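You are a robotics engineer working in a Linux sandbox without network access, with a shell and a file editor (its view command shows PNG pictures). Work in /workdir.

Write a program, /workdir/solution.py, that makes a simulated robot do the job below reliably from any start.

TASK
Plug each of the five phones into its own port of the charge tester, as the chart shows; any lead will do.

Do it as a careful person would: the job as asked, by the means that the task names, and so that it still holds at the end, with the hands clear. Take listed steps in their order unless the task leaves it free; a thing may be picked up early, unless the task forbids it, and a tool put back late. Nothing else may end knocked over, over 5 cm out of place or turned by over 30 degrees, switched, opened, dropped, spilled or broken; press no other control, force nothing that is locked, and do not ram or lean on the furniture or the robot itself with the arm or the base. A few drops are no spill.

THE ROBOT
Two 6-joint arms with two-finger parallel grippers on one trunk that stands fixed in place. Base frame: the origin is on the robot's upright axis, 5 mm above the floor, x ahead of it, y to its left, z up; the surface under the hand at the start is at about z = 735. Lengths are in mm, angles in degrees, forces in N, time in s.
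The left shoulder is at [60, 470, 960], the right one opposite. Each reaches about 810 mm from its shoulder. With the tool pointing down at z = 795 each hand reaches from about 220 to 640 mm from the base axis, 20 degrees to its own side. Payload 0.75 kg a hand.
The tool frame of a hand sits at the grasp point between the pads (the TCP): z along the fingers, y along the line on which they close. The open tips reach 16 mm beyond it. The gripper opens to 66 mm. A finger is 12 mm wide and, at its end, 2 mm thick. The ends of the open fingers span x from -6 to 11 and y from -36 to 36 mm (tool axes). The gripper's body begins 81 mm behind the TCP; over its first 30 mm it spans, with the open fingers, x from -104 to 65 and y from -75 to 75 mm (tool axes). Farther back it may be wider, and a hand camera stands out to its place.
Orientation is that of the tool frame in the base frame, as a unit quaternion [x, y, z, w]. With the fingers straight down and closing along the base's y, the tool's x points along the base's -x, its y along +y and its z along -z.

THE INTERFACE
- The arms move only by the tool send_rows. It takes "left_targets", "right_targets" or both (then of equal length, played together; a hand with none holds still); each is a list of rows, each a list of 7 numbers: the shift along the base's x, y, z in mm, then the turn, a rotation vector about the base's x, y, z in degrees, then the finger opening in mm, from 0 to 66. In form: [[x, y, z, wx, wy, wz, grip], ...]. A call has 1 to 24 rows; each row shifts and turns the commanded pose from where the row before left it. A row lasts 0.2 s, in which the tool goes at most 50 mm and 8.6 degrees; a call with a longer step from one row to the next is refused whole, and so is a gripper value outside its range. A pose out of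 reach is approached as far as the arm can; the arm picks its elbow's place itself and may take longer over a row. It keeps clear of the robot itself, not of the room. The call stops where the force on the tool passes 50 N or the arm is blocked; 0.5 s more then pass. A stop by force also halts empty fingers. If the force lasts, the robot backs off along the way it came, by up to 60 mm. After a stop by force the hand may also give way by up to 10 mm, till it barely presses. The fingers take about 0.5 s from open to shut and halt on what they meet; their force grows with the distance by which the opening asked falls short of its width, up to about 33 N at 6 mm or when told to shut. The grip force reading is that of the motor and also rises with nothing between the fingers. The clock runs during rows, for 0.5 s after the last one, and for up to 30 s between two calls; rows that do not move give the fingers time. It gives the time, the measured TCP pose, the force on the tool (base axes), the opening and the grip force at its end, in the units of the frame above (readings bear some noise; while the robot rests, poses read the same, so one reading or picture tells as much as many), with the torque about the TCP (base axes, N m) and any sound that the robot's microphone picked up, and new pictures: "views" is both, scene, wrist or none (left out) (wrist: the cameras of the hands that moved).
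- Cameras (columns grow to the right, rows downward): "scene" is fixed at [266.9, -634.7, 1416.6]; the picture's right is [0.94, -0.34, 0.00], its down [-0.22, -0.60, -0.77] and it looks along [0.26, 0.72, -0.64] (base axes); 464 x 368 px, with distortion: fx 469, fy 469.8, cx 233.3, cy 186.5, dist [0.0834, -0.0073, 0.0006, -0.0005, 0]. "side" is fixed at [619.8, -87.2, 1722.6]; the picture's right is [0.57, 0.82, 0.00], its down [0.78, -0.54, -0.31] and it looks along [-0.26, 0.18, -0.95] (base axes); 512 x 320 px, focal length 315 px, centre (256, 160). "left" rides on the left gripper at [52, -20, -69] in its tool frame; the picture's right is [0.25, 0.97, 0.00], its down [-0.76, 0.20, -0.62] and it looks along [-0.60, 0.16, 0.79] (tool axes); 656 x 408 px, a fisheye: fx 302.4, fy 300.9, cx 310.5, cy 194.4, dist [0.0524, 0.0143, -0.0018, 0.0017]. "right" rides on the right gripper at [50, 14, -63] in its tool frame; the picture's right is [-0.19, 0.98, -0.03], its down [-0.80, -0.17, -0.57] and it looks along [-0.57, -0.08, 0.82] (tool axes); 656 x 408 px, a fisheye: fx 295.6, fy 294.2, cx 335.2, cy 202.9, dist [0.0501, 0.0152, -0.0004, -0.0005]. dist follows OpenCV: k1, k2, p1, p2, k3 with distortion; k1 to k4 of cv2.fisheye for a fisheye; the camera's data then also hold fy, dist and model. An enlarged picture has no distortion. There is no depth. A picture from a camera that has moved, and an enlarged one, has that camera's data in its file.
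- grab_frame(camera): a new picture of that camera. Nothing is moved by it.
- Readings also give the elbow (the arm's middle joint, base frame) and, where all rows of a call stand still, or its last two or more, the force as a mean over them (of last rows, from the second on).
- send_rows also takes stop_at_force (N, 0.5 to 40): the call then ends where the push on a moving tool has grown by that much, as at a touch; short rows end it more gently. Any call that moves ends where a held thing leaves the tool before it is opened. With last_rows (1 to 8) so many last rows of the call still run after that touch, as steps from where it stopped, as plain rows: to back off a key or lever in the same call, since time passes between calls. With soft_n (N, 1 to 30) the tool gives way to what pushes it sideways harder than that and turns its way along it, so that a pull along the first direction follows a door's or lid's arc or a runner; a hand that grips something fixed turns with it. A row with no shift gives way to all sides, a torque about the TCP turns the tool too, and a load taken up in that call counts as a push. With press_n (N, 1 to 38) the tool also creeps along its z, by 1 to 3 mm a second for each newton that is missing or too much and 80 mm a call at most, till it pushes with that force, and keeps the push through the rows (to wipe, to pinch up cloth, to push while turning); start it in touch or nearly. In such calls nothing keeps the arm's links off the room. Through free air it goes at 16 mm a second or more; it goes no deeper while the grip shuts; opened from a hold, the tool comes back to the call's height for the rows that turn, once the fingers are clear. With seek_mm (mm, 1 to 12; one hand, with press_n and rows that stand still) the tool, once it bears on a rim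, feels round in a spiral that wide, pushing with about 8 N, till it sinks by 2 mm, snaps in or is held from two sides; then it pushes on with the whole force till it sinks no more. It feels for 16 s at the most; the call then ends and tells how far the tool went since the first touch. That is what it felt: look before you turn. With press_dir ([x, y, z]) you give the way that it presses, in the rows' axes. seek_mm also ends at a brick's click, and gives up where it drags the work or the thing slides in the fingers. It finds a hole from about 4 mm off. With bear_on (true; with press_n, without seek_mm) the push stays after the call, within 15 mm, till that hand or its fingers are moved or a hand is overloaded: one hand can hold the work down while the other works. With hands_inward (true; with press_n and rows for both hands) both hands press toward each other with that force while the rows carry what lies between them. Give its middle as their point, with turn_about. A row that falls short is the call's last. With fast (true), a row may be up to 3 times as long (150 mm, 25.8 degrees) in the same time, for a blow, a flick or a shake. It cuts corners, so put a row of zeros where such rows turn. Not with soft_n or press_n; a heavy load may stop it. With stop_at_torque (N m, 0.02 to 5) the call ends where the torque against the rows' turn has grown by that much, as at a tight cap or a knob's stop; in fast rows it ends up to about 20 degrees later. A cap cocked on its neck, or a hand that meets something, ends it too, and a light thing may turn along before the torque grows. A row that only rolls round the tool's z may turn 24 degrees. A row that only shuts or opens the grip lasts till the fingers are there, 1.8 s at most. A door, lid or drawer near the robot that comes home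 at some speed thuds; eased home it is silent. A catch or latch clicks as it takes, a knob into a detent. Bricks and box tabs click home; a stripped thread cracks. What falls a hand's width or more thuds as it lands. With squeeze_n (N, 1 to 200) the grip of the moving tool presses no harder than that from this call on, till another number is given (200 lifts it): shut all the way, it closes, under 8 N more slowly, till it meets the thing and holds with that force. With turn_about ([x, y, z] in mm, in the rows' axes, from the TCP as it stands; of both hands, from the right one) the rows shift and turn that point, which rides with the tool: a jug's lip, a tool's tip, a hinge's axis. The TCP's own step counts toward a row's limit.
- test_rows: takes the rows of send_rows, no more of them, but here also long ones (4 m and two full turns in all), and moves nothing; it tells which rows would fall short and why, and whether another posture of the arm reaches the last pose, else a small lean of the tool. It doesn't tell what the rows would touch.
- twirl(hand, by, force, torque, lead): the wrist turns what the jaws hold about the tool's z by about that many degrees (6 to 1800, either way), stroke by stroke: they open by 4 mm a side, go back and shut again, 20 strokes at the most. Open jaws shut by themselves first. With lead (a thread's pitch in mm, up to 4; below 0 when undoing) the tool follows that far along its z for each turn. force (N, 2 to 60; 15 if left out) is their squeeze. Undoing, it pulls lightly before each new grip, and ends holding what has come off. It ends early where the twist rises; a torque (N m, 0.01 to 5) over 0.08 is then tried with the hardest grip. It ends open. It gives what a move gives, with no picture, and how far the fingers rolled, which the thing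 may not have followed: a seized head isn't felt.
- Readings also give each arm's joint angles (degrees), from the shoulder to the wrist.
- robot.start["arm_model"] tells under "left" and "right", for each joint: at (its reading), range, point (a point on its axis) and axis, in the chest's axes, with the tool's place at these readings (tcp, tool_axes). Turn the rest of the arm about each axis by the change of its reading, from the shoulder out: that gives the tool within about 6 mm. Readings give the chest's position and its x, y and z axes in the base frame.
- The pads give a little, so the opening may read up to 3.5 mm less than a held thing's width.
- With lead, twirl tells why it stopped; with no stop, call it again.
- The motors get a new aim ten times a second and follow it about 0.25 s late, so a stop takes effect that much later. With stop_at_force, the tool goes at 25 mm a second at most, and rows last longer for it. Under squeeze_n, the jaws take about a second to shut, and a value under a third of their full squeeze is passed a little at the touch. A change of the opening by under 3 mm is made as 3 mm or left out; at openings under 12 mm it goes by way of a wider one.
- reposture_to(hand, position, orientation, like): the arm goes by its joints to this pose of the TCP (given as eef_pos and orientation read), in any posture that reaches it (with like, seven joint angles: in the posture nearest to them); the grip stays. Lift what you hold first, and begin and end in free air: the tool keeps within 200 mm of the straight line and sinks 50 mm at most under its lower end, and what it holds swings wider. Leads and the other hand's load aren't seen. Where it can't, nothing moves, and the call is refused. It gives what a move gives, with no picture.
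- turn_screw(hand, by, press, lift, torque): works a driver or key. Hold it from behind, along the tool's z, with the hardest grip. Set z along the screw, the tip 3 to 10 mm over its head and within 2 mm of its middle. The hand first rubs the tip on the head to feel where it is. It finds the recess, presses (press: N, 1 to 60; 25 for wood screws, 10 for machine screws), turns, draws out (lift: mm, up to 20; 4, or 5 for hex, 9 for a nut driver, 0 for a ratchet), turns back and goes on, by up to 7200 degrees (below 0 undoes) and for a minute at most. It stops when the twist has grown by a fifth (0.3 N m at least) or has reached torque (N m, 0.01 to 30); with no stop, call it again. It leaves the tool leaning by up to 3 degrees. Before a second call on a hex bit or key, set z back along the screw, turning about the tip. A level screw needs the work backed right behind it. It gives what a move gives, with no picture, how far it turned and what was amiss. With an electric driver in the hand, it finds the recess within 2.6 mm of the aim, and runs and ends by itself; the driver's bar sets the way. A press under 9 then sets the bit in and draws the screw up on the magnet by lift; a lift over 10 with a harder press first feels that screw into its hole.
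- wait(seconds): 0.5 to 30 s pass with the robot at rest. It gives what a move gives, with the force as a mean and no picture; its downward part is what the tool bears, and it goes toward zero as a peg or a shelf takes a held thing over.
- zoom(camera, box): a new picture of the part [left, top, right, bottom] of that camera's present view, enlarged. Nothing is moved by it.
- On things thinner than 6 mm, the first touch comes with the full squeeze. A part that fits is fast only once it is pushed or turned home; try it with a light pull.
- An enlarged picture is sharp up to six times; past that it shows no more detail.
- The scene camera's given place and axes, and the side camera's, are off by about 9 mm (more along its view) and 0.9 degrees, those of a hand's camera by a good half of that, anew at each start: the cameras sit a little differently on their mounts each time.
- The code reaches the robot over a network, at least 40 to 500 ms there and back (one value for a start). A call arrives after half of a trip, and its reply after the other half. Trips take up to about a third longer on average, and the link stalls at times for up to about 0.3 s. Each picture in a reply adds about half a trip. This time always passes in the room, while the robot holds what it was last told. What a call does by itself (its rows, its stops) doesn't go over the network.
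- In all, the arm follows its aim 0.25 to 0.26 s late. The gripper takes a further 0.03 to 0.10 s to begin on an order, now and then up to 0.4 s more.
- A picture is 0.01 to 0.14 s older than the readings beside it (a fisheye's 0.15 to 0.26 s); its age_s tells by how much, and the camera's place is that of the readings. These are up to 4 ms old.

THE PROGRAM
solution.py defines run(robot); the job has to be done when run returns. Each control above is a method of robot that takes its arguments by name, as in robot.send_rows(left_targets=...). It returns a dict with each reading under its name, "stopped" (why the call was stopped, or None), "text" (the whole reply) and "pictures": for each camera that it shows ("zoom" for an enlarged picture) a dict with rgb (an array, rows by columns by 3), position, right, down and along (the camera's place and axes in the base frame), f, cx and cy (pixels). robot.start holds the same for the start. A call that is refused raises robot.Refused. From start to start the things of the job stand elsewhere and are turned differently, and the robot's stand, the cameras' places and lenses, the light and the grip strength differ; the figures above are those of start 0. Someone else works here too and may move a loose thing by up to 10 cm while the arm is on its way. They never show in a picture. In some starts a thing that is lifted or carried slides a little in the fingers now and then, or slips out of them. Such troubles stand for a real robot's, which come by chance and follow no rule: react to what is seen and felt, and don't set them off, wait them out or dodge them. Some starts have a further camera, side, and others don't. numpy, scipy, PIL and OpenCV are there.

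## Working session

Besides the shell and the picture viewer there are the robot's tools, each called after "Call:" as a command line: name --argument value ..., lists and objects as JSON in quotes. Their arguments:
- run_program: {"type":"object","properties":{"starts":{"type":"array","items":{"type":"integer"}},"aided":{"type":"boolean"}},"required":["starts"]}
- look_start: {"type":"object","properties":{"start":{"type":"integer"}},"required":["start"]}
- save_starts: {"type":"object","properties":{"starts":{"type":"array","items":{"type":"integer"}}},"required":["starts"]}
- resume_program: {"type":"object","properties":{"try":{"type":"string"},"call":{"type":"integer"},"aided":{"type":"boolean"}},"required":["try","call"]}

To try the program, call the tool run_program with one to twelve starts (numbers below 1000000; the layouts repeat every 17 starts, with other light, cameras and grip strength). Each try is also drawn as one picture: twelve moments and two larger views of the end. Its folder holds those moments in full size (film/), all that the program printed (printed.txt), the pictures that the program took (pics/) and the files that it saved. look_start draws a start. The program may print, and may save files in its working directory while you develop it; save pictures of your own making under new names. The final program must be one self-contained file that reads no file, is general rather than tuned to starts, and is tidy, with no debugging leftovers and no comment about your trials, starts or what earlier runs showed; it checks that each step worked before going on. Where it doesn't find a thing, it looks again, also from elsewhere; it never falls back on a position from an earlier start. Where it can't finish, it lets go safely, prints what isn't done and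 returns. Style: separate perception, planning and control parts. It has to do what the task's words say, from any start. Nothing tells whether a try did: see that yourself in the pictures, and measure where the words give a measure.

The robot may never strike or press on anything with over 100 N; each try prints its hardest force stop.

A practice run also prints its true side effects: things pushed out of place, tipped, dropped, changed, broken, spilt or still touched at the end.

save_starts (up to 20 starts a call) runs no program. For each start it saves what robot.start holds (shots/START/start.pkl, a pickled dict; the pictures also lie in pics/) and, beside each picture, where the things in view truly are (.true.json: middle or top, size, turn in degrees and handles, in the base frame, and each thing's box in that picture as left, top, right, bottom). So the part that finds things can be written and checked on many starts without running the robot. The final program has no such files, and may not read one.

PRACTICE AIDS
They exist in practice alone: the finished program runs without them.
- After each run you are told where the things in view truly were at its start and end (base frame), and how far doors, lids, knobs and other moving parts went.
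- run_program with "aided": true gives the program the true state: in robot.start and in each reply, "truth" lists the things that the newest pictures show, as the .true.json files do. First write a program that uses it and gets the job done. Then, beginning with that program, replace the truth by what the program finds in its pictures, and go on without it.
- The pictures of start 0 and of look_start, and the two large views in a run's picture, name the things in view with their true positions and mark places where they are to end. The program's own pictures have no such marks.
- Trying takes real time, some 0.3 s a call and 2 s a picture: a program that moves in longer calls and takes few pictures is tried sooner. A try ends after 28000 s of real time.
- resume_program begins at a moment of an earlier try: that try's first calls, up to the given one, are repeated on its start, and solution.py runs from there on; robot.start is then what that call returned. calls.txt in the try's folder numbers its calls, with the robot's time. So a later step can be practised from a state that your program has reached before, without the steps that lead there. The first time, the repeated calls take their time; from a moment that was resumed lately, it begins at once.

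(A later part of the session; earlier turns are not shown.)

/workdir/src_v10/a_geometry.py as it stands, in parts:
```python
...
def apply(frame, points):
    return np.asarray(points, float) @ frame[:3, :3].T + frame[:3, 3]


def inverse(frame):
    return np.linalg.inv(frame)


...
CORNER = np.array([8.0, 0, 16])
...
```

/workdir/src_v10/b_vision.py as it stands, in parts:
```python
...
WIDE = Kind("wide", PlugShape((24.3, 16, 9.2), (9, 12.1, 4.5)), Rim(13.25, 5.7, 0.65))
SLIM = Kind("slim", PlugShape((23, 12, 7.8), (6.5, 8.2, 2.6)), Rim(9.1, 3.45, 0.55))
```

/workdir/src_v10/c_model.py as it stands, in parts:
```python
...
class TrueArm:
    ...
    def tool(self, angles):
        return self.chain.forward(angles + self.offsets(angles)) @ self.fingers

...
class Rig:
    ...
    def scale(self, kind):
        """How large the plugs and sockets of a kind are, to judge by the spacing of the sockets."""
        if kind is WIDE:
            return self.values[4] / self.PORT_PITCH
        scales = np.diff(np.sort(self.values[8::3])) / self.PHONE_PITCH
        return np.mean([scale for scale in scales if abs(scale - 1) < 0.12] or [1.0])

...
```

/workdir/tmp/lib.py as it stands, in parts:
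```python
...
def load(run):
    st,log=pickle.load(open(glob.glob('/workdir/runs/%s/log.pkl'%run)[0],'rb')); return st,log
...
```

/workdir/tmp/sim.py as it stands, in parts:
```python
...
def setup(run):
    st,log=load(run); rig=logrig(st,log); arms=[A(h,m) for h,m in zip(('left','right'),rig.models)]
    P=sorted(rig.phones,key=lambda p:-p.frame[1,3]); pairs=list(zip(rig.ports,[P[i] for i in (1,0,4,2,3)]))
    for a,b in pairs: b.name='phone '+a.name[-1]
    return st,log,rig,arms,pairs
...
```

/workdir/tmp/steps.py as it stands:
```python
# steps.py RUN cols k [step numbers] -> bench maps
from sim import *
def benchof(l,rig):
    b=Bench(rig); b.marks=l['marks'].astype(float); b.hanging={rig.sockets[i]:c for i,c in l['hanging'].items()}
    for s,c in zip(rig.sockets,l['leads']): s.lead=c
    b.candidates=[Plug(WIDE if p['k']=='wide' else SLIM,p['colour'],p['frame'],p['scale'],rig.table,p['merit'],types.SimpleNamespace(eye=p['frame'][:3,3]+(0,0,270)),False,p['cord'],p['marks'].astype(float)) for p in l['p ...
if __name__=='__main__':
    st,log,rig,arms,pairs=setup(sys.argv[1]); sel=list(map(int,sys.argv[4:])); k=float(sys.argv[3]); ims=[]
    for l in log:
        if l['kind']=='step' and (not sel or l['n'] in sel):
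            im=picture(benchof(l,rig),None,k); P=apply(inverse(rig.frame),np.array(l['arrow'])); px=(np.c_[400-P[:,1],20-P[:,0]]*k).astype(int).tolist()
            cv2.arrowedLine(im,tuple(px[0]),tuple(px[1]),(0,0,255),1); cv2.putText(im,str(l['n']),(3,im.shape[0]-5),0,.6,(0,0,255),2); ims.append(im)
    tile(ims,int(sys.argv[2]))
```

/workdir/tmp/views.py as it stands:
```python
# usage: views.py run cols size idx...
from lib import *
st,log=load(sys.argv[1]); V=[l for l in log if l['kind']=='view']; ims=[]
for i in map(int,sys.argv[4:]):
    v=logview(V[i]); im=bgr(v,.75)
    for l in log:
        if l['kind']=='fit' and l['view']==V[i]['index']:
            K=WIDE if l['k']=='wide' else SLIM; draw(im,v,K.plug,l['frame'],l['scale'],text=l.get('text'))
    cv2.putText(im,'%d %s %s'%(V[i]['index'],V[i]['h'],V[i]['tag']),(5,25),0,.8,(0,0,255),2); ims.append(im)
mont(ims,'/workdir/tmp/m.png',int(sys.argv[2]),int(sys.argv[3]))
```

```bash
cd /workdir && cat src/f_arm.py src/g_survey.py
```

```text
# ======================================================================================================================
# Control: one arm with its gripper and camera
# ======================================================================================================================

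def camera_pose(picture):
    frame = pose(picture["position"])
    frame[:3, :3] = Rotation.from_matrix(np.array([picture[key] for key in ("right", "down", "along")]).T).as_matrix()
    return frame


class Arm:
    """Moves a tool to true poses, making up for the sag and the friction of the soft joints."""
    STIFFNESS = np.radians([66, 265, 227, 78, 37, 10.4])
    FRICTION = np.array([0.135, 0.2, 0.48, 0.3, 0.26, 0.28])
    FRICTION_BY_LOAD = np.array([0, 0.08, 0, 0, 0, 0])
    SAG_BY_LOAD = np.array([0, 0.145, 0.15, 0.8, 0.3, 0])

    def __init__(self, robot, name):
        self.robot, self.name, self.side = robot, name, 1 if name == "left" else -1
        self.chain = Chain(robot.start["arm_model"][name], np.round(robot.start["chest position"]))
        self.model, self.heard = TrueArm(self.chain), ""
        self.take_in(robot.start)
        self.command, self.opening, self.parked = self.reading, 66.0, False
        self.learnt = np.zeros((2, 6))
        self.lens = robot.grab_frame(camera=name)["pictures"][name]
        self.given_mount = self.mount = inverse(self.reading) @ camera_pose(self.lens)

    def take_in(self, reply):
        """Note the readings; the pose refines the joint angles, which are rounded coarsely."""
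        self.reading = pose(reply[self.name + "_eef_pos"])
        self.reading[:3, :3] = Rotation.from_quat(reply[self.name + "_orientation"]).as_matrix()
        angles = np.array(reply[self.name + "_joint angles"])[Chain.JOINTS]
        self.angles = self.refined(angles, self.reading)
        self.width = reply[self.name + "_gripper_width"]
        self.force = np.linalg.norm(reply[self.name + "_contact_force"])
        self.heard += "".join(line for line in reply["text"].splitlines() if line.startswith("heard"))

    def refined(self, angles, *readings):
        trust = len(readings) / np.repeat([0.12, 0.06], 3) ** 2
        error = np.mean([difference(reading, self.chain.forward(angles)) for reading in readings], 0)
        jacobian = self.chain.jacobian(angles)
        weighted = jacobian.T * trust
        return angles + np.linalg.solve(weighted @ jacobian + np.eye(6) / 0.03 ** 2, weighted @ error)

    @property
    def tool(self):
        return self.model.tool(self.angles)

    @property
    def aim(self):
        """The joint angles that the motors are told to hold."""
        aim = self.chain.solve(self.command, self.angles)
        return self.angles if aim is None else aim

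    def lead(self, angles, direction):
        """How far each motor's aim has to lie ahead of its joint while that moves in a given direction."""
        load = self.chain.weight(angles)
        friction = self.FRICTION + self.FRICTION_BY_LOAD * np.abs(load) + self.learnt[1]
        return direction * friction - self.SAG_BY_LOAD * load + self.learnt[0]

    def give_up(self, reason):
        """The robot has dropped its command and holds the arm where it is."""
        self.command = self.chain.forward(self.angles + self.lead(self.angles, 0))
        raise Stopped(f"the {self.name} arm {reason}")

    def order(self, control, **arguments):
        try:
            reply = control(**arguments)
        except self.robot.Refused as refusal:
            raise Trouble(f"the {self.name} arm refused to move: {refusal}") from refusal
        self.take_in(reply)
        if reply["stopped"]:
            self.give_up(f"was {reply['stopped']}")

    def send(self, rows):
        self.parked = False
        for first in range(0, len(rows), 24):
            part = [[*map(float, row), float(self.opening)] for row in rows[first:first + 24]]
            self.order(self.robot.send_rows, **{self.name + "_targets": part})
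            for row in part:
                place = self.command[:3, 3] + row[:3]
                self.command = pose(turn=row[3:6]) @ self.command
                self.command[:3, 3] = place

    def drive(self, aims, rest=3):
        """Give the motors one aim after another, then let the arm settle."""
        frames = [self.command] + [self.chain.forward(aim) for aim in aims]
        rows = []
        for before, after in zip(frames, frames[1:]):
            row = difference(after, before)
            count = int(max(np.linalg.norm(row[:3]) / 45, np.linalg.norm(row[3:]) / 8)) + 1
            rows += [row / count] * count
        self.send(rows + [np.zeros(6)] * rest)

    def move(self, *targets, step=25.0):
        """Go through true poses along straight lines, by so many mm a row. If need be, the wrist turns the long way."""
        halfway = raised(pose((self.tool + targets[0])[:3, 3] / 2) @ DOWN, 20)
        path = self.model.path(self.angles, targets, step) or self.model.path(self.angles, (halfway, *targets), step)
        if path is None:
            raise Trouble(f"the {self.name} arm cannot reach")
        aims, lead, before = [], self.aim - self.angles, self.angles
        travel = np.zeros(6)
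        for angles in path:
            change = angles - before
            travel = np.where(change * travel > 0, travel + change, change)
            lead = np.where(np.abs(travel) > 0.03, self.lead(angles, np.sign(travel)), lead)
            aims.append(angles + lead)
            before = angles
        self.drive(aims)
        if np.linalg.norm(difference(self.tool, targets[-1])) > 15:
            self.give_up("did not get where it was sent")
        miss = np.clip(path[-1] - self.angles, -0.3, 0.3) * (np.abs(travel) > 0.3)
        self.learnt += 0.15 * np.array([miss, miss * np.sign(travel)])

    def grip(self, opening):
        self.opening = opening
        self.send([np.zeros(6)] * 3)

    def park(self):
        """Rise, go aside and tell the robot the commanded pose afresh, since rows can only shift it."""
        rest = pose((340, self.side * 380, 1040)) @ DOWN
        self.send([(-5, self.side * 5, 25, 0, 0, 0)] * int(np.ceil((900 - self.tool[2, 3]) / 25)))
        if self.model.path(self.angles, [rest], 35):
            self.move(rest, step=35)
        self.order(self.robot.reposture_to, hand=self.name, position=rest[:3, 3].tolist(), orientation=[0, 1, 0, 0],
                   like=self.robot.start[self.name + "_joint angles"])
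        self.command, self.parked = rest, True

    def look(self, place, half):
        """An enlarged view of the square round a place that spans 2 * half pixels of the fisheye picture."""
        x, y, z = apply(inverse(self.tool @ self.mount), place)
        angle = np.arctan2(np.hypot(x, y), z)
        bent = angle * np.polyval([*self.lens["dist"][::-1], 1], angle ** 2) * unit(np.array([x, y]))
        middle = bent * (self.lens["f"], self.lens["fy"]) + (self.lens["cx"], self.lens["cy"])
        u, v = (int(n) for n in np.clip(middle, half, np.array(self.lens["rgb"].shape[1::-1]) - half))
        picture = self.robot.zoom(camera=self.name, box=[u - half, v - half, u + half, v + half])["pictures"]["zoom"]
        self.angles = self.refined(self.angles, camera_pose(picture) @ inverse(self.given_mount))
        return View(picture, self.tool @ self.mount, self.tool, self.width)


class Glide:
    """Advances a tool along a line. No joint rests or turns back on the way, so its friction stays taken up, and
    what the tool is off at one halt can be made up for on the way to the next."""
    LEAST_RATE = np.array([0.012, 0.015, 0.025, 0.04, 0.04, 0.04])
    MOST_LAG = 6.6

    def __init__(self, arm, way, spot=CORNER):
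        self.arm, self.way, self.spot = arm, np.array(way, float), spot
        self.trim, self.push = np.zeros(6), np.zeros(6)

    def solve(self, target, distance):
        angles = self.arm.model.solve(pose(self.way * distance) @ target, self.arm.angles, room=-1)
        if angles is None:
            raise Trouble(f"the {self.arm.name} arm cannot reach")
        return angles

    def run(self, target, distance, direction, rows, push):
        goal = self.solve(target, distance) + self.extra * min(distance, 0)
        aims = np.linspace(self.goal + self.push, goal + push, rows + 1)[1:]
        self.push = 0
        self.arm.drive(aims + self.arm.lead(goal, direction * self.signs) + self.trim)
        self.goal, self.push = goal, push

    def back_off(self, target, distance, rows=4):
        """Take up a place so far short of a pose."""
        rates = self.solve(target, 0) - self.solve(target, -1)
        self.signs = np.where(rates < 0, -1, 1)
        self.extra = self.signs * np.maximum(self.LEAST_RATE - np.abs(rates), 0)
        self.goal = self.arm.angles
        self.run(target, -distance, -1, rows, 0)

    def advance(self, target, distance, rows=4, force=0):
        """Go on to so far beyond a pose, and push with a force (N) on what is met there."""
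        torque = np.degrees(self.arm.chain.jacobian(self.arm.angles, self.spot)[:3]).T @ self.way * force / 1000
        self.run(target, distance, 1, rows, np.clip(torque / Arm.STIFFNESS, -self.MOST_LAG, self.MOST_LAG))

    def correct(self, share):
        self.trim += share * (self.goal - self.arm.angles)


# ======================================================================================================================
# Control: looking round
# ======================================================================================================================

def calibrate_camera(arm):
    """Find the camera's true place on the hand from how it sees the fingers."""
    for x, y in ((300, 120), (260, 200), (340, 60), (240, 100)):
        arm.move(hand_pose((x, arm.side * y, TABLE_GUESS + 120), 0, 0))
        views = []
        for opening in (26, 60):
            arm.grip(opening)
            views.append(arm.look(apply(arm.tool, (2, 0, 10)), 80 + opening))
        fit = find_fingers(views)
        if fit.quality > 0.4:
            arm.mount, arm.opening = inverse(fit.frame) @ arm.mount, 66
            return
    raise Trouble(f"the {arm.name} camera does not make out its fingers")


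def face(arm, place, heading, back, up, lean):
    """Bring the hand before a place, or as near to that as the arm reaches."""
    outward = np.degrees(np.arctan2(*(place - arm.chain.points[0])[1::-1]))
    for farther, part, less in ((0, 0, 0), (0, 0, 15), (0, 0.25, 0), (30, 0.3, 0), (60, 0.5, 0), (100, 0.65, 0),
                                (150, 0.8, 0), (200, 0.85, 0), (260, 0.9, 0)):
        turned = heading + part * (outward - heading)
        stance = apply(level(place, turned), (-back - farther, 0, min(up + 0.4 * farther + 50 * part, 170)))
        target = hand_pose(stance, turned, lean - less)
        if arm.model.reaches(target):
            return arm.move(target)
    raise Trouble(f"the {arm.name} arm gets no view of {np.round(place)}")


def seek_tester(arms):
    """A first guess of the rig, from wherever one of the hands sees its ports."""
    for (x, y, heading), arm in itertools.product(((370, 70, 0), (390, 210, 10), (440, 80, -15), (310, 60, 0)), arms):
        arm.move(hand_pose((x, arm.side * y, TABLE_GUESS + 195), arm.side * heading, 38))
        ahead = level(arm.tool[:3, 3] * (1, 1, 0), arm.side * heading)
        ports = find_ports([arm.look(apply(ahead, (170, across, TABLE_GUESS + 40)), 110) for across in (-150, 0, 150)])
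        arm.park()
        if ports:
            return Rig([each.model for each in arms], ports[0][1], ports[-1][1])
    raise Trouble("the tester's ports are nowhere to be seen")


def sight_ports(arm, rig):
    """Show an arm that is not yet calibrated all five ports, so that it cannot take one for another."""
    for stance in ((130, 140, 30), (170, 150, 38), (110, 100, 33)):
        face(arm, rig.frame[:3, 3], heading_of(rig.frame), *stance)
        ports = find_ports([arm.look(rig.frame[:3, 3], 120)])
        if ports:
            for socket, (view, place) in zip(rig.ports, ports):
                rig.note(arm, view, socket, place)
            return rig.adjust()
    raise Trouble(f"the {arm.name} camera does not find the tester's ports")


def sight_sockets(arm, rig, place, spread):
    view = arm.look(place, 100)
    for socket in rig.sockets:
        fit = find_socket(view, socket, rig.scale(socket.kind), spread)
        if fit:
            rig.note(arm, view, socket, fit.place)
    rig.adjust()


def sight_phones(arm, rig, colours, stance):
    for across in arm.side * np.array([140, 220, 300]):
        place = apply(rig.frame, (0, across, 0))
        face(arm, place, heading_of(rig.frame), *stance)
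        view = arm.look(place, 110)
        for spot, colour in find_phones(view, rig):
            known = [phone for phone in rig.phones if np.linalg.norm(phone.frame[:3, 3] - spot) < 50]
            if not known:
                phone = rig.add_phone(apply(inverse(rig.frame), spot)[1])
                colours[phone] = colour
                rig.note(arm, view, phone, spot)
        rig.adjust()


def survey(arms):
    """Find the ports and the phones with their colours, and calibrate both arms on them."""
    rig, colours = seek_tester(arms), {}
    arms = sorted(arms, key=lambda arm: -arm.side * rig.frame[1, 3])
    for arm in arms:
        calibrate_camera(arm)
        sight_ports(arm, rig)
        for turn, back, up, lean, spread in ((-20, 100, 90, 35, 6), (10, 80, 70, 22, 5), (-30, 60, 35, 30, 4),
                                             (0, 50, 20, 35, 3)):
            place = apply(rig.frame, (0, arm.side * 16, 0))
            face(arm, place, heading_of(rig.frame) + arm.side * turn, back, up, lean)
            sight_sockets(arm, rig, place, spread)
        sight_phones(arm, rig, colours, (85, 85, 22))
        arm.park()
    for stance, arm in itertools.product(((70, 50, 30), (100, 110, 18)), arms):
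        if len(rig.phones) < 5:
            sight_phones(arm, rig, colours, stance)
            arm.park()
    if len(rig.phones) < 5:
        raise Trouble(f"only {len(rig.phones)} phones are to be seen")
    for arm in arms:
        for phone in [phone for phone in rig.phones if apply(inverse(rig.frame), phone.frame[:3, 3])[1] * arm.side > 0]:
            for turn, back, up, lean in ((-20, 60, 70, 12), (15, 45, 20, 30)):
                face(arm, phone.frame[:3, 3], heading_of(rig.frame) + arm.side * turn, back, up, lean)
                sight_sockets(arm, rig, phone.frame[:3, 3], 3)
        arm.park()
    return rig, colours


def sight_chart(arms, rig):
    for (across, height), arm in itertools.product(((60, 290), (180, 250), (-100, 330)), arms):
        place = apply(rig.frame, (220, across, 110))
        face(arm, place, heading_of(rig.frame), 290, height - 150, 55)
        swatches = read_chart(arm.look(place, 130))
        arm.park()
        if swatches:
            return swatches
    raise Trouble("the chart cannot be read")


def overlook(arm, place, height):
    """The tool's pose from which its camera looks down on a place most steeply; None if the arm reaches none."""
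    for back, turn in itertools.product((0.3, 0.45, 0.6, 0.8), (0, 25, 50, -30)):
        heading = -arm.side * turn
        target = hand_pose(apply(level(place, heading), (45 - back * height, 0, height - 80)), heading, 0)
        if arm.model.reaches(target):
            return target
    return None
```

```bash
cd /workdir && sed -n '/^class Socket/,$p' src/c_model.py | head -130; cat tmp/brief.sh; for s in 218 215 207 216; do echo == $s; grep -n -i -B3 -A3 "stopped\|force on" runs/035_start$s/printed.txt | cut -c1-170 | head -24; done
```

```text
class Socket:
    kind: Kind
    name: str
    frame: np.ndarray = None
    lead: str = None
    home: bool = False
    presses: int = 0
    skew: float = 0
    slide: float = 0

    def entry(self, side):
        """How a plug stands in the mouth: straight, unless the arm on that side only reaches it a little askew."""
        return pose(turn=-side * self.skew * np.array([1, 0, 1]))


class Rig:
    """The row of ports and phones. Every sighting of a socket refines the row and the models of both arms."""
    PORT_PITCH, PORT_HEIGHT, PHONE_PITCH = 32, 42, 82

    def __init__(self, models, first, last):
        self.models, self.sightings = models, []
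        self.ports = [Socket(WIDE, f"port {number}") for number in range(1, 6)]
        self.phones = []
        heading = np.degrees(np.arctan2(last[0] - first[0], first[1] - last[1]))
        self.guess = np.r_[(first + last) / 2, heading, self.PORT_PITCH, 0, 0]
        self.spread = np.array([100, 100, 15, 30, 3, 8, 4.0])
        self.values = self.guess.copy()
        self.lay_out()

    @property
    def sockets(self):
        return self.ports + self.phones

    @property
    def frame(self):
        return level(self.values[:3], self.values[3])

    @property
    def table(self):
        return self.values[2] - self.PORT_HEIGHT * self.scale(WIDE)

    def scale(self, kind):
        """How large the plugs and sockets of a kind are, to judge by the spacing of the sockets."""
        if kind is WIDE:
            return self.values[4] / self.PORT_PITCH
        scales = np.diff(np.sort(self.values[8::3])) / self.PHONE_PITCH
        return np.mean([scale for scale in scales if abs(scale - 1) < 0.12] or [1.0])

    @property
    def span(self):
        return self.values[8::3].min() - 50, self.values[8::3].max() + 50

    def holds(self, colour, kind=None):
        """Whether an end of a lead, or its end of one kind, is plugged in."""
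        return any(socket.lead == colour and kind in (None, socket.kind) for socket in self.sockets)

    def front(self, across, part=0.0):
        """How far the tester's or the racks' front lies behind the ports at a part of its height, and that height."""
        tester, overhang = np.abs(across) < 2.75 * self.values[4], 10 * (part < 0.6)
        return np.where(tester, 0, self.values[5] - 1 + overhang), part * np.where(tester, 72 * self.scale(WIDE), 48)

    def covers(self, places, margin=0):
        """Whether places on the table lie under the tester or a rack."""
        behind, across, _ = np.moveaxis(apply(inverse(self.frame), places), -1, 0)
        return (behind > self.front(across)[0] - margin) & (across > self.span[0]) & (across < self.span[1])

    def places(self, values):
        """The values are the middle port's place, the row's heading, the ports' pitch, how far the phones lie
        behind and above the ports, and each phone's own offset."""
        ports = np.outer(2 - np.arange(5), (0, values[4], 0))
        phones = values[7:].reshape(-1, 3) + (values[5], 0, values[6])
        return apply(level(values[:3], values[3]), np.vstack([ports, phones]))

    def lay_out(self):
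        for socket, place in zip(self.sockets, self.places(self.values)):
            socket.frame = level(place, self.values[3])

    def add_phone(self, across):
        self.phones.append(Socket(SLIM, "phone"))
        self.guess, self.values = np.r_[self.guess, 0, across, 0], np.r_[self.values, 0, across, 0]
        self.spread = np.r_[self.spread, 1, 30, 0.2]
        self.lay_out()
        return self.phones[-1]

    def note(self, arm, view, socket, place):
        """Keep the line of sight to a socket, in the frame of the tool."""
        eye, spot = apply(inverse(view.tool), [view.eye, place])
        across = np.linalg.svd([spot - eye])[2][1:]
        doubt = 0.15 + 0.001 * np.linalg.norm(spot - eye)
        self.sightings.append((arm.model, arm.angles, socket, eye, across / doubt))

    def adjust(self):
        size = len(TrueArm.SPREAD)
        spread = np.r_[np.tile(TrueArm.SPREAD, len(self.models)), self.spread]
        for _ in range(3):
            places = self.places(self.values)
            nudged = self.values + 0.01 * np.eye(len(self.values))
            rates = np.array([self.places(values) - places for values in nudged]) / 0.01
            rows = [np.diag(1 / spread)]
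            misses = [np.concatenate([model.errors for model in self.models] + [self.values - self.guess]) / spread]
            for model, angles, socket, eye, across in self.sightings:
                index, first, tool = self.sockets.index(socket), size * self.models.index(model), model.tool(angles)
                spot = apply(inverse(tool), places[index])
                row = np.zeros((3, len(spread)))
                row[:, first:first + size] = -model.sensitivity(angles, spot)
                row[:, -len(self.values):] = rates[:, index].T
                miss = across @ (spot - eye)
                trust = (1 + miss @ miss / 4) ** -0.25
                rows.append(trust * across @ tool[:3, :3].T @ row)
                misses.append(trust * miss)
            step = -np.linalg.lstsq(np.vstack(rows), np.concatenate(misses), rcond=None)[0]
            for model, part in zip(self.models, step[:-len(self.values)].reshape(-1, size)):
                model.errors = model.errors + part
            self.values = self.values + step[-len(self.values):]
        self.lay_out()


#!/bin/bash
for r in "$@"; do echo "== $r"; grep -h -E "^STEP|anew|RESULT|Pressing|Error|Trouble|heard|^calls" /workdir/runs/$r/printed.txt | sed -E 's/STEP //; s/(Trying|Looking) anew, since( the)?/ !/; s/ lean / l/; s/ cost / $/; s/ \[16. 16.\]//; s/body@-3/b/; s/the commanded pose is now.*//; s/arm was stopped in row//; s/Pressing the plug in/ P/; s/c[0-9]+ v/v/; s/the phone for port/ph/; s/^(RESULT.*sweeps [0-9]+).*/\1/; s/ (wide|slim) 0\./-\1./; s/-wide/-w/; s/-slim/-s/; s/ -> REST/>/; s/ -> phone />ph/; s/ -> port />p/' | cut -c1-${W:-100}; done
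== 218
113-Pressing the plug in the phone for port 4 home.
114-   width 10.7 excess -0.19
115-   held 94 q 0.59/1 [ 1.    0.04 -0.25 -0.15  0.78 -0.58] ('slim', [532.0, 65.0, 789.0], -6.0, 90)
116:   [call 395] ['stopped in row 5 (left hand): the force on the tool passed its limit at 50 N (the readings are from after the stop); the commanded pose is now the mea
117-   press False 3N(8.0 0.2 0.4) 3N(8.3 0.2 -0.3) 8N(8.5 -0.8 -0.7) 13N(8.5 -0.8 -0.5) 17N(9.0 -0.7 -0.7) (8.6 -0.9 -1.1)
118-   seat 95 the phone for port 4 [ 0.24 -0.62  0.09 -1.71 -0.8   0.59] True
119-  top 96 bla-w:0.76 blu-w:0.61 whi-w:0.29
== 215
177-   held 121 q 0.60/1 [-0.75  0.12 -0.16  0.53  0.08 -0.84] ('wide', [539.0, -151.0, 785.0], -13.0, 90)
178-   mouth 121 True [ 0.   -0.15 -0.27]
179-   touch aim [ 0. -0.] (-8.5 0.1 -0.3) (-2.9 0.8 -0.7) (1.1 -0.3 -0.5)
180:   [call 574] ['heard: snap', 'stopped in row 6 (right hand): the force on the tool passed its limit at 50 N (the readings are from after the stop); the commanded pos
181-   press True 3N(2.9 0.5 -0.7) 3N(3.1 0.6 -0.9) 8N(3.5 0.7 -1.0) 13N(3.5 1.0 -1.1) 18N(4.1 1.2 -1.9) (9.6 -0.4 -1.7)
182-   seat 122 port 2 [-1.67 -0.12 -0.14 -0.75  0.18 -0.9 ] True
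183-   seat 123 the phone for port 3 [ 0.39 -0.24 -0.03  0.79  0.74 -0.34] True
== 207
14-STEP 1 c126 v45 purple slim 0.60 (0,-181,-9) r body@-3 lean 34 [16. 16.] cost 4.3 -> phone 3
15-   lying 45 q 0.66/1 [-0.8  -0.13  0.63  0.54 -0.64  0.56]
16-   lying 46 q 0.64/1 [ 0.15  0.01 -0.31 -0.1   0.18  0.07]
17:   [call 132] ['stopped in row 3 (right hand): the force on the tool passed its limit at 56 N (the readings are from after the stop); the commanded pose is now the mea
18-   landed 39.7 miss [5.57 2.46] plug z 0.3
19:Trying anew, since the right arm was stopped in row 3 (right hand): the force on the tool passed its limit at 56 N (the readings are from after the stop); the commande
20-  top 47 pur-s:0.70 pur-w:0.67
21-  top 48 gre-w:0.78 gre-s:0.74 pur-w:0.65 pur-s:0.62 bla-s:0.54
22-STEP 2 c140 v49 purple wide 0.65 (-16,-135,27) r body@-3 lean 22 [16. 16.] cost 5.1 -> REST(-64,-85,51)
== 216
355-  top 240 ora-s!:0.30 ora-s!:0.38 ora-s!:0.29 bla-s!:0.29 bla-s!:0.36 bla-s!:0.36 bla-s!:0.31 bla-s!:0.28
356-  top 241 bla-s!:0.58 ora-w:0.29 red-s!:0.32 bla-s!:0.30 bla-s!:0.34 bla-s!:0.29 bla-s!:0.29 bla-s!:0.29
357-STEP 29 c1041 v242 black slim 0.50! (-99,-425,87) r cord@-98 lean 12 [ 3. 12.] cost 15.5 -> REST(-135,-436,87)
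358:   [call 1046] ['stopped in row 3 (right hand): the force on the tool passed its limit at 52 N (the readings are from after the stop); the commanded pose is now the m
359-   landed 21.8 miss [-0.5  20.57] plug z -1.5
360:Trying anew, since the right arm was stopped in row 3 (right hand): the force on the tool passed its limit at 52 N (the readings are from after the stop); the command
361-  top 242 bla-s!:0.43 bla-s!:0.38 ora-s!:0.31 bla-s!:0.40 yel-s!:0.34 yel-s!:0.31 bla-s!:0.33
362-  top 243 bla-s!:0.29 bla-s!:0.32 bla-s!:0.32 bla-s!:0.29 bla-s:0.29 bla-s!:0.29
363-  top 244 ora-w:0.31 bla-s!:0.33 bla-s!:0.28 red-s!:0.29 bla-s!:0.34
```

```bash
cd /workdir && sed -n 1,30p runs/035_start207/printed.txt | cut -c1-200; grep -E "^ *(12[6-9]|13[0-3])\b" runs/035_start207/calls.txt | cut -c1-220; cat dev/debug.py | head -120
```

```text
rig [504.74   8.25 776.99  -0.25  34.     9.79  -4.89] table 732.4 chart [219, 298, -215, 140, -136]
  top 36 pur-s:0.53
  top 37 gre-s:0.78 gre-w:0.71 pur-w:0.63 pur-s:0.56
  top 38 gre-s:0.53 gre-w:0.71 pur-w:0.63 blu-w:0.60 bla-w:0.63 bla-s:0.55
  top 39 gre-w:0.73 blu-w:0.66 bla-w:0.62 blu-s:0.60 bla-s:0.58
  top 40 blu-s:0.70 whi-s:0.59
  top 41 whi-w:0.56
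  top 42 pur-w:0.71 pur-s:0.60
STEP 0 c113 v43 purple slim 0.60 (6,-210,-36) r cord@-34 lean 12 [16. 16.] cost 3.9 -> REST(-14,-197,-30)
   landed 0.7 miss [ 0.08 -0.51] plug z 0.0
   width 2.3 excess -0.25
  top 43 pur-w:0.68 pur-s:0.62
  top 44 pur-w:0.74 pur-s:0.60
STEP 1 c126 v45 purple slim 0.60 (0,-181,-9) r body@-3 lean 34 [16. 16.] cost 4.3 -> phone 3
   lying 45 q 0.66/1 [-0.8  -0.13  0.63  0.54 -0.64  0.56]
   lying 46 q 0.64/1 [ 0.15  0.01 -0.31 -0.1   0.18  0.07]
   [call 132] ['stopped in row 3 (right hand): the force on the tool passed its limit at 56 N (the readings are from after the stop); the commanded pose is now the measured one']
   landed 39.7 miss [5.57 2.46] plug z 0.3
Trying anew, since the right arm was stopped in row 3 (right hand): the force on the tool passed its limit at 56 N (the readings are from after the stop); the commanded pose is now the measured one.
  top 47 pur-s:0.70 pur-w:0.67
  top 48 gre-w:0.78 gre-s:0.74 pur-w:0.65 pur-s:0.62 bla-s:0.54
STEP 2 c140 v49 purple wide 0.65 (-16,-135,27) r body@-3 lean 22 [16. 16.] cost 5.1 -> REST(-64,-85,51)
   lying 49 q 0.70/1 [ 0.33 -0.11 -0.25  0.32  0.25 -0.35]
   lying 50 q 0.66/1 [-0.65  0.04  1.19 -1.02  0.92  0.02]
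   landed 0.5 miss [-0.21  0.84] plug z 0.9
   width 16.1 excess 0.15
  top 51 gre-s:0.70 gre-w:0.78 pur-w:0.73 pur-s:0.56 bla-s:0.52
  top 52 pur-s:0.68
  top 53 gre-s:0.70 pur-w:0.69 pur-s:0.67
STEP 3 c159 v54 purple slim 0.68 (-3,-181,-7) r body@-3 lean 28 [16. 16.] cost 2.8 -> phone 3
126 292.5 s zoom
127 305.5 s send_rows
128 305.9 s zoom
129 308.5 s send_rows
130 310.9 s send_rows
131 311.3 s zoom
132 312.9 s send_rows
133 315.5 s send_rows


# ---- debugging layer
import pickle, time, traceback, sys
np.set_printoptions(precision=2, suppress=True, linewidth=220)
LOG = []
def nview(): return sum(l['kind'] == 'view' for l in LOG)
def truth_near(p):
    T=[t for t in SPY.truth or [] if 'plug' in t['name']]
    if not T: return ''
    t=min(T,key=lambda t:np.linalg.norm(np.array(t['centre'])-p)); return t['name'][:4],t['centre'],t['yaw']+90,t['tilt']
def hook(owner, name):
    def deco(f):
        if owner is None:
            old = globals()[name]; globals()[name] = lambda *a, **k: f(old, *a, **k)
        else:
            old = getattr(owner, name); setattr(owner, name, lambda *a, **k: f(old, *a, **k))
    return deco
@hook(Arm, 'send')
def _(old, self, rows, **k):
    try: return old(self, rows, **k)
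    finally: LOG.append(dict(kind='send', h=self.name, q=self.angles.copy(), aim=self.aim, width=self.width, F=SPY.last[self.name + '_contact_force'], M=SPY.last[self.name + '_wrist_torque'], ins=SPY.ins is not None, call=SPY.calls))
@hook(Arm, 'look')
def _(old, self, place, half):
    v = old(self, place, half); v.index = nview()
    LOG.append(dict(kind='view', h=self.name, q=self.angles.copy(), png=cv2.imencode('.jpg', v.rgb.astype(np.uint8), [cv2.IMWRITE_JPEG_QUALITY, 97, cv2.IMWRITE_JPEG_SAMPLING_FACTOR, cv2.IMWRITE_JPEG_SAMPLING_FACTOR_444])[1], f=v.focal, c=v.centre,
                    camera=v.camera, tool=v.tool, width=self.width, tag=sys._getframe(2).f_code.co_name.replace('look_at', 'look_down'), truth=SPY.truth, place=np.array(place), index=v.index, call=SPY.calls))
    return v
def logfit(what, v, plug, frame, **k): LOG.append(dict(kind='fit', what=what, view=v.index, k=plug.kind.name, col=plug.colour, frame=frame.copy(), scale=plug.scale, **k))
def rel(a, b): return difference(inverse(a) @ b, np.eye(4))
@hook(None, 'find_plugs')
def _(old, v, *a):
    P = old(v, *a)
    for p in P: logfit('top', v, p, p.frame, text='%s %.2f' % (p.colour[:3], p.merit), merit=p.merit)
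    print('  top', v.index, ' '.join('%s-%s%s:%.2f' % (p.colour[:3], p.kind.name[0], '!' * int(p.frame[2, 2] < 0.95), p.merit) for p in P)); return P
@hook(None, 'fit_plug')
def _(old, views, plug, frame, spread):
    fit = old(views, plug, frame, spread); SPY.fits.append(fit)
    return fit
@hook(None, 'find_lying_plug')
def _(old, views, plug, *a):
    SPY.fits = []; f = old(views, plug, *a); q = max(f.quality for f in SPY.fits)
    logfit('lying', views[-1], plug, plug.frame if f is None else f, text='%.2f' % q, q=q, prior=plug.frame); print('   lying', views[-1].index, 'q %.2f/%d' % (q, len(SPY.fits)), None if f is None else rel(plug.frame, f))
    return f
@hook(None, 'find_held_plug')
def _(old, v, plug, hold):
    SPY.fits = []; h = old(v, plug, hold); q = max(f.quality for f in SPY.fits)
    logfit('held', v, plug, v.tool @ (hold if h is None else h), prior=v.tool @ hold, text='%.2f' % q, q=q)
    print('   held', v.index, 'q %.2f/%d' % (q, len(SPY.fits)), None if h is None else rel(hold, h), truth_near(v.tool[:3, 3])); return h
@hook(None, 'find_seated_plug')
def _(old, v, socket, scale):
    seat = old(v, socket, scale); back = pose((-socket.kind.plug.half[0] * scale, 0, 0)); home = socket.frame @ back
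    logfit('seated', v, Plug(socket.kind, str(socket.lead), home, scale), socket.frame @ seat @ back if seat is not None else home, home=home, socket=socket.frame)
    print('   seat', v.index, socket.name, None if seat is None else difference(seat, np.eye(4)), is_home(seat, socket.presses)); return seat
@hook(None, 'find_stray_plug')
def _(old, views, socket, scale):
    SPY.fits = []; seat = old(views, socket, scale); f = max(SPY.fits, key=lambda f: f.quality)
    for v in views: logfit('stray', v, Plug(socket.kind, str(socket.lead), f.frame, scale), f.frame, socket=socket.frame)
    print('   stray', views[0].index, 'q %.2f' % f.quality, None if seat is None else difference(seat, np.eye(4))); return seat
@hook(Grasp, 'land')
def _(old, g):
    if g.overhung: print('   OVERHUNG')
    try: old(g)
    finally: print('   landed %.1f' % (apply(g.arm.tool, CORNER)[2] - g.rig.table), 'miss', (inverse(g.plug.frame)[:3, :3] @ (apply(g.arm.tool, CORNER) - apply(g.pinch.landing, CORNER)))[:2], 'plug z %.1f' % (g.plug.place[2] - g.plug.half[2] - g.rig.table))
@hook(Grasp, 'close')
def _(old, g, **k):
    try: old(g, **k)
    finally: print('   width', g.arm.width, 'excess %.2f' % (g.arm.width + PAD_GIVE - g.pinch.width))
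@hook(Insertion, 'locate')
def _(old, s, v, *a):
    m = s.mouth.copy(); r = old(s, v, *a); print('   mouth', v.index, r, rel(m, s.mouth)[:3]); return r
@hook(Insertion, 'touch')
def _(old, s):
    SPY.ins = s; SPY.trail = []; t = old(s); print('   touch aim', (inverse(s.mouth) @ t @ s.tip)[1:3, 3], ' '.join(SPY.trail)); SPY.trail = []; return t
@hook(Insertion, 'press')
def _(old, s, *a):
    SPY.ins = s; SPY.trail = []; r = None
    try: r = old(s, *a); return r
    finally: print('   press', r, ' '.join(SPY.trail)); SPY.ins = None
@hook(Glide, 'advance')
def _(old, g, *a, **k):
    old(g, *a, **k)
    if SPY.ins: SPY.trail.append(('%dN' % k['force'] if k.get('force') else '') + '(%.1f %.1f %.1f)' % tuple(SPY.ins.offset) + '*' * ('snap' in SPY.last['text']))
@hook(Job, 'carry_out')
def _(old, job, s):
    p = s.pinch; SPY.ins = None
    R = lambda F: '(%d,%d,%d)' % (*apply(inverse(job.rig.frame), F[:3, 3])[:2], wrap(heading_of(F) - heading_of(job.rig.frame)))
    print('STEP', job.steps, 'c%d v%d' % (SPY.calls, nview()), str(p.plug)[:-5], '%.2f' % p.plug.merit + '!' * int(p.plug.frame[2, 2] < 0.95), R(p.plug.frame), s.arm.name[0], '%s@%d' % (p.part, p.spot[0, 3]), 'lean', p.lean, p.gaps.round(), 'cost %.1f' % s.cost, '->',
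          s.socket.name.replace('the phone for port', 'phone') + (' SKEW%d' % p.skew if p.skew else '') if s.rest is None else 'REST' + R(s.rest))
    b = job.bench
    LOG.append(dict(kind='step', n=job.steps, marks=b.marks.astype(np.float32), hanging={job.rig.sockets.index(k): v for k, v in b.hanging.items()}, leads=[k.lead for k in job.rig.sockets],
                    plugs=[dict(k=q.kind.name, colour=q.colour, frame=q.frame, scale=q.scale, merit=q.merit, cord=q.cord, marks=q.marks.astype(np.float32)) for q in b.loose_plugs()],
                    arrow=[(p.plug.flat @ p.spot)[:3, 3], s.socket.frame[:3, 3] if s.goal is None else apply(s.goal, CORNER)], moves=dict(job.planner.moves)))
    old(job, s)
class Spy:
    def __init__(s, robot): s.robot = robot; s.start = robot.start; s.Refused = robot.Refused; s.truth = robot.start.get('truth'); s.last = robot.start; s.calls = 0; s.ins = None; s.fits = []
    def __getattr__(s, name):
        def call(**k):
            r = getattr(s.robot, name)(**k); s.calls += 1
            if r.get('truth'): s.truth = r['truth']
            if 'left_eef_pos' in r: s.last = r
            extra = [l for l in r['text'].split('\n') if name not in ('zoom', 'grab_frame') and not l.startswith(('t:', 'left_', 'right_', 'chest', 'stops so')) and 'joints allow' not in l and (l != 'heard: snap' or s.ins is None or r['stopped'])]
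            if extra: print('   [call %d]' % s.calls, extra)
            return r
        return call
def run(robot):
    global SPY
    SPY = Spy(robot); t = time.time()
    try: body(SPY)
    except Exception: traceback.print_exc(file=sys.stdout)
    finally: pickle.dump(({k: v for k, v in robot.start.items() if k != 'pictures'}, LOG), open('log.pkl', 'wb'))
    print('calls', SPY.calls, 'real %.0f cpu %.0f sim %.0f' % (time.time() - t, time.process_time(), SPY.last['t']))
    print(' ' * 3000)
```

```bash
cd /workdir && python3 tmp/views.py 035_start207 3 420 44 45 46 && cat tmp/why.py tmp/t104.py tmp/t80.py
```

```text
from steps import *
def planner_at(run,n):
    st,log,rig,arms,pairs=setup(run); l=[l for l in log if l['kind']=='step' and l['n']==n][0]
    b=benchof(l,rig); pl=Planner(arms,rig,b,pairs)
    for s in rig.sockets:
        if s.lead: pl.bind(s.lead,s)
    return pl,b,rig,l
if __name__=='__main__':
  for n in sys.argv[2:]:
    pl,b,rig,l=planner_at(sys.argv[1],int(n)); w=pl.wishes(); c=Crossings(w,rig,np.array([pl.cover(p.flat) for p in w])); print('step',n)
    for p,s in w.items():
        d=pl.plugging(p,s); print(' ',str(p),s.name,desc(d,rig) if d else None,'hind %.1f'%c.hindrances[c.plugs.index(p)])
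  print({s.name:[a.name[0]+str(l) for a,l in v] for s,v in pl.servers.items()}, rig.values[:4])
# t104.py RUN colour kind steps: options for one plug
from why import *
run,col,k=sys.argv[1:4]
for n in map(int,sys.argv[4:]):
    pl,b,rig,l=planner_at(run,n); w=pl.wishes(); c=Crossings(w,rig,pl.cover); print('step',n,end=': '); D=[pl.plugging(p,s) for p,s in w.items()]
    for (p,s),d in zip(w.items(),D): print(p.colour[:3]+p.kind.name[0],'%.2f'%p.merit,'$%.0f'%d.cost if d else None,'h%.0f'%c.hindrances[c.plugs.index(p)],end=' | ')
    print(); prices=np.array([d.cost if d else np.inf for d in D])
    for p,s in w.items():
        if (p.colour,p.kind.name)==(col,k):
            for st in pl.movings(p,s,functools.partial(c.outlook,prices,pl.remoteness(p.flat,s)),np.inf): print('     ',desc(st,rig))
print({s.name:''.join(a.name[0]+str(l) for a,l in v) for s,v in pl.servers.items() if 'port' in s.name})
from why import *
run=sys.argv[1]
for n in sys.argv[2:]:
    pl,b,rig,l=planner_at(run,int(n)); t=time.time(); s=pl.next_step(); print(run[-3:],n,str(s.pinch.plug),desc(s,rig),'%.0fs'%(time.time()-t),flush=True)
```

View /workdir/tmp/m.png

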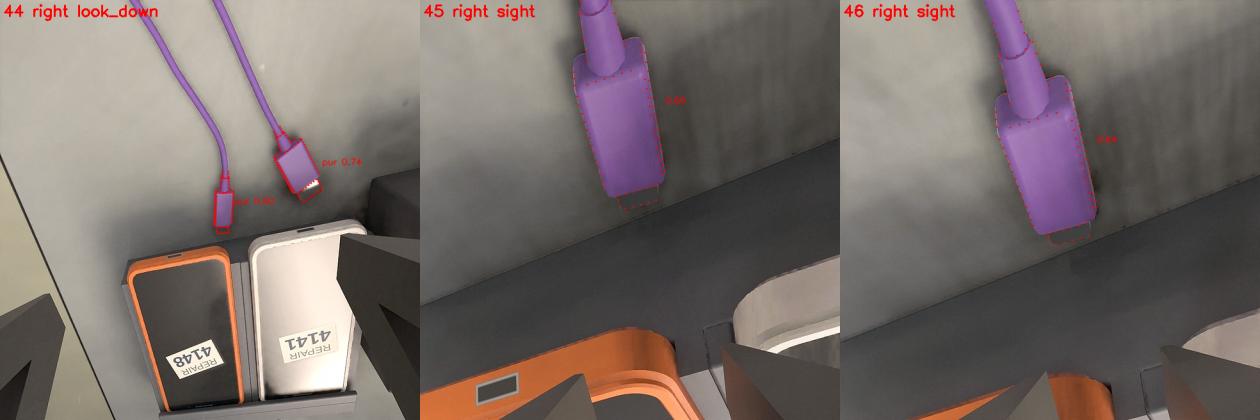

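```bash
cd /workdir && cat > tmp/t110.py <<'E'
from why import *
st,log,rig,arms,pairs=setup('035_start207')
for l in log:
    if l['kind']=='send' and 127<=l['call']<=133:
        a=[a for a in arms if a.name==l['h']][0]; T=a.model.tool(l['q']); print(l['call'], apply(inverse(rig.frame),apply(T,CORNER)).round(1), l['F'], l['M'], l['width'])
print(rig.values[:7], rig.table, rig.scale(SLIM), rig.scale(WIDE))
for t in st['truth']:
    if 'plug' not in t['name']: print(t['name'],t.get('centre'),t.get('size'))
E
cd tmp && python3 t110.py | cut -c1-150; cat steps.py | head -50
```

```text
127 [  -1.2 -181.5    5.7] [0.6, 1.1, 1.9] [-0.09, 0.09, -0.14] 21.3
129 [   1.  -180.3    0.6] [-0.4, 0.6, 2.9] [-0.12, 0.04, -0.11] 21.3
130 [   2.1 -178.4   -5.4] [-21.0, -15.1, 28.6] [0.15, -0.06, 0.09] 17.7
132 [   1.4 -179.3   -5. ] [-9.3, -5.9, 8.5] [0.11, -0.09, 0.11] 19.2
133 [ -21.3 -174.9   58.8] [3.5, 3.8, -3.2] [0.12, -0.1, 0.12] 21.6
[504.74   8.25 776.99  -0.25  34.     9.79  -4.89] 732.3703876663343 0.9641651239151846 1.0624668136539472
white charging lead [407.0, 243.0, 737.0] None
blue charging lead [363.0, 131.0, 738.0] None
black charging lead [301.0, 28.0, 740.0] None
teal charging lead [275.0, -37.0, 739.0] None
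purple charging lead [386.0, -199.0, 737.0] None
cased phone [586.0, 230.0, 774.0] [67.0, 138.0, 13.0]
# steps.py RUN cols k [step numbers] -> bench maps
from sim import *
def benchof(l,rig):
    b=Bench(rig); b.marks=l['marks'].astype(float); b.hanging={rig.sockets[i]:c for i,c in l['hanging'].items()}
    for s,c in zip(rig.sockets,l['leads']): s.lead=c
    b.candidates=[Plug(WIDE if p['k']=='wide' else SLIM,p['colour'],p['frame'],p['scale'],rig.table,p['merit'],types.SimpleNamespace(eye=p['frame'][:3,3]+(0,0,270)),False,p['cord'],p['marks'].astype(float)) for p in l['plugs']]; return b
if __name__=='__main__':
    st,log,rig,arms,pairs=setup(sys.argv[1]); sel=list(map(int,sys.argv[4:])); k=float(sys.argv[3]); ims=[]
    for l in log:
        if l['kind']=='step' and (not sel or l['n'] in sel):
            im=picture(benchof(l,rig),None,k); P=apply(inverse(rig.frame),np.array(l['arrow'])); px=(np.c_[400-P[:,1],20-P[:,0]]*k).astype(int).tolist()
            cv2.arrowedLine(im,tuple(px[0]),tuple(px[1]),(0,0,255),1); cv2.putText(im,str(l['n']),(3,im.shape[0]-5),0,.6,(0,0,255),2); ims.append(im)
    tile(ims,int(sys.argv[2]))
```

```bash
cd /workdir; cat tmp/crop.py; W=95 tmp/brief.sh 035_start216 | sed -n 10,34p; python3 - <<'E'
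import pickle
st,log=pickle.load(open('runs/035_start216/log.pkl','rb'))
print([ (t['name'],{k:v for k,v in t.items() if k not in('name','box')}) for t in st['truth'] if 'lead' in t['name']][:1])
E
```

```text
# crop.py RUN colour kind firstview n [size] [stride]: crops of look_down views round a true plug
from why import *
run,col,kind,first,n=sys.argv[1:6]; S=int(sys.argv[6]) if len(sys.argv)>6 else 260; stride=int(sys.argv[7]) if len(sys.argv)>7 else 1
st,log,rig,arms,pairs=setup(run); ims=[]; p=None; k=0
for l in log:
    if l['kind']=='view' and l['truth']:
        for c,kk,q,yaw,t in trueplugs(l['truth']):
            if (c,kk)==(col,kind): p=q; y=yaw
        if l['tag']=='look_down' and l['index']>=int(first) and p is not None and np.linalg.norm(l['place'][:2]-p[:2])<95 and len(ims)<int(n):
            k+=1
            if (k-1)%stride: continue
            v=logview(l); u,w=v.project(p); c=cv2.resize(cv2.getRectSubPix(bgr(v,0.8),(S,S),(float(u),float(w))),(250,250))
            cv2.putText(c,'%d (%d,%d,%d) z%d'%(l['index'],*apply(inverse(rig.frame),p)[:2],wrap(y-heading_of(rig.frame)),p[2]-rig.table),(3,15),0,.45,(0,0,255),1); ims.append(c)
while len(ims)%5: ims.append(ims[0]*0)
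cv2.imwrite('m.png',np.vstack([np.hstack(ims[i:i+5]) for i in range(0,len(ims),5)]))
8 v86 blue-w.77 (-28,157,-10) l body@-7 l42 $6.8>(-134,-27,-77)
9 v90 black-s.59 (-32,23,-11) r b l45 $2.2>ph4
10 v96 purple-w.71 (-44,-165,7) r b l28 $2.0>p3
11 v102 black-w.64 (-42,71,-36) l b l42 $6.5>(-148,-15,-83)
12 v105 blue-w.75 (-130,29,-63) r body@0 l22 [16.  6.] $3.1>p1
13 v113 white-w.68 (-98,384,26) l b l34 [10. 16.] $8.2>(-162,20,-82)
14 v116 white-w.65 (-167,42,-95) r b l28 $2.4>p2
15 v123 black-w.46 (-36,-10,-68) r cord@-116 l0 [ 3. 16.] $49.6>(-49,-15,-68)
 ! fingers closed to 0.0 mm on the black wide plug.
16 v130 black-w.42! (-41,-1,-44) r cord@-145 l12 [12. 16.] $24.8>(-80,28,-44)
 P ph 4 home.
 ! fingers closed to 0.0 mm on the black slim plug.
17 v137 black-s.41 (-43,126,1) l b l34 $3.2>ph4
 ! black slim plug lies otherwise than it seemed to.
18 v141 black-s.64 (-53,134,0) l body@0 l40 $5.0>ph4
 ! black slim plug does not go into ph 4.
   [call 683] ['heard: pop']
 P ph 4 home.
 ! fingers closed to 0.0 mm on the black slim plug.
 P ph 1 home.
 ! fingers closed to 0.0 mm on the blue slim plug.
 P ph 1 home.
 P ph 1 home.
22 v182 black-s.65 (-38,180,17) l b l45 $3.8>ph4
 ! black slim plug is not where it seemed to be.
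[('white charging lead', {'centre': [286.0, 121.0, 743.0], 'corners': [[383.0, 107.0, 745.0], [397.0, 148.0, 745.0], [203.0, 121.0, 743.0], [204.0, 83.0, 743.0]], 'top_z': 745.0})]
```

```bash
cd /workdir && grep -E "^  top (10[3-9]|11[0-9]|12[0-9]) |^STEP 1[1-6] " runs/035_start216/printed.txt | cut -c1-130; cd tmp && python3 views.py 035_start216 3 440 104 110 115 122 123 129 2>&1 | tail -1; python3 - <<'E'
import sys; sys.argv=['x']
from why import *
st,log,rig,arms,pairs=setup('035_start216')
for l in log:
    if l['kind']=='fit' and l['what']=='top' and 103<=l['view']<=123 and l['col']=='black': print(l['view'],l['k'],apply(inverse(rig.frame),l['frame'][:3,3]).round(),'%.2f'%l['merit'],round(l['frame'][2,2],2))
E
```

```text
STEP 11 c412 v102 black wide 0.64 (-42,71,-36) l body@-3 lean 42 [16. 16.] cost 6.5 -> REST(-148,-15,-83)
  top 104 blu-w:0.75 bla-w:0.66
STEP 12 c433 v105 blue wide 0.75 (-130,29,-63) r body@0 lean 22 [16.  6.] cost 3.1 -> port 1
  top 109 
  top 110 whi-w:0.68 whi-w!:0.38
  top 111 bla-w!:0.34 bla-w!:0.34
  top 112 bla-w!:0.37 bla-w!:0.32
STEP 13 c471 v113 white wide 0.68 (-98,384,26) l body@-3 lean 34 [10. 16.] cost 8.2 -> REST(-162,20,-82)
  top 115 whi-w:0.65 bla-w:0.42 bla-w!:0.36 whi-w!:0.34 bla-w!:0.33 bla-w!:0.30
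STEP 14 c492 v116 white wide 0.65 (-167,42,-95) r body@-3 lean 28 [16. 16.] cost 2.4 -> port 2
  top 120 bla-w:0.43
  top 121 bla-w:0.46
  top 122 bla-w:0.37
STEP 15 c526 v123 black wide 0.46 (-36,-10,-68) r cord@-116 lean 0 [ 3. 16.] cost 49.6 -> REST(-49,-15,-68)
  top 126 bla-w:0.39
  top 127 bla-w:0.34
  top 128 
  top 129 bla-w!:0.42 bla-w!:0.35
STEP 16 c556 v130 black wide 0.42! (-41,-1,-44) r cord@-145 lean 12 [12. 16.] cost 24.8 -> REST(-80,28,-44)
104 wide [-148.  -16.  -35.] 0.66 1.0
111 wide [-69.  68. -32.] 0.34 -0.24
111 wide [-168.  111.  -24.] 0.34 0.75
112 wide [-168.  114.  -24.] 0.37 0.5
112 wide [-73.  66. -32.] 0.32 -0.06
115 wide [-167.  115.  -35.] 0.42 1.0
115 wide [-172.  -66.  -32.] 0.36 0.41
115 wide [-63.  68. -32.] 0.33 -0.31
115 wide [-61.  51. -32.] 0.30 0.53
120 wide [-38.  -6. -35.] 0.43 1.0
121 wide [-37. -10. -35.] 0.46 1.0
122 wide [-39.  -4. -35.] 0.37 1.0
```

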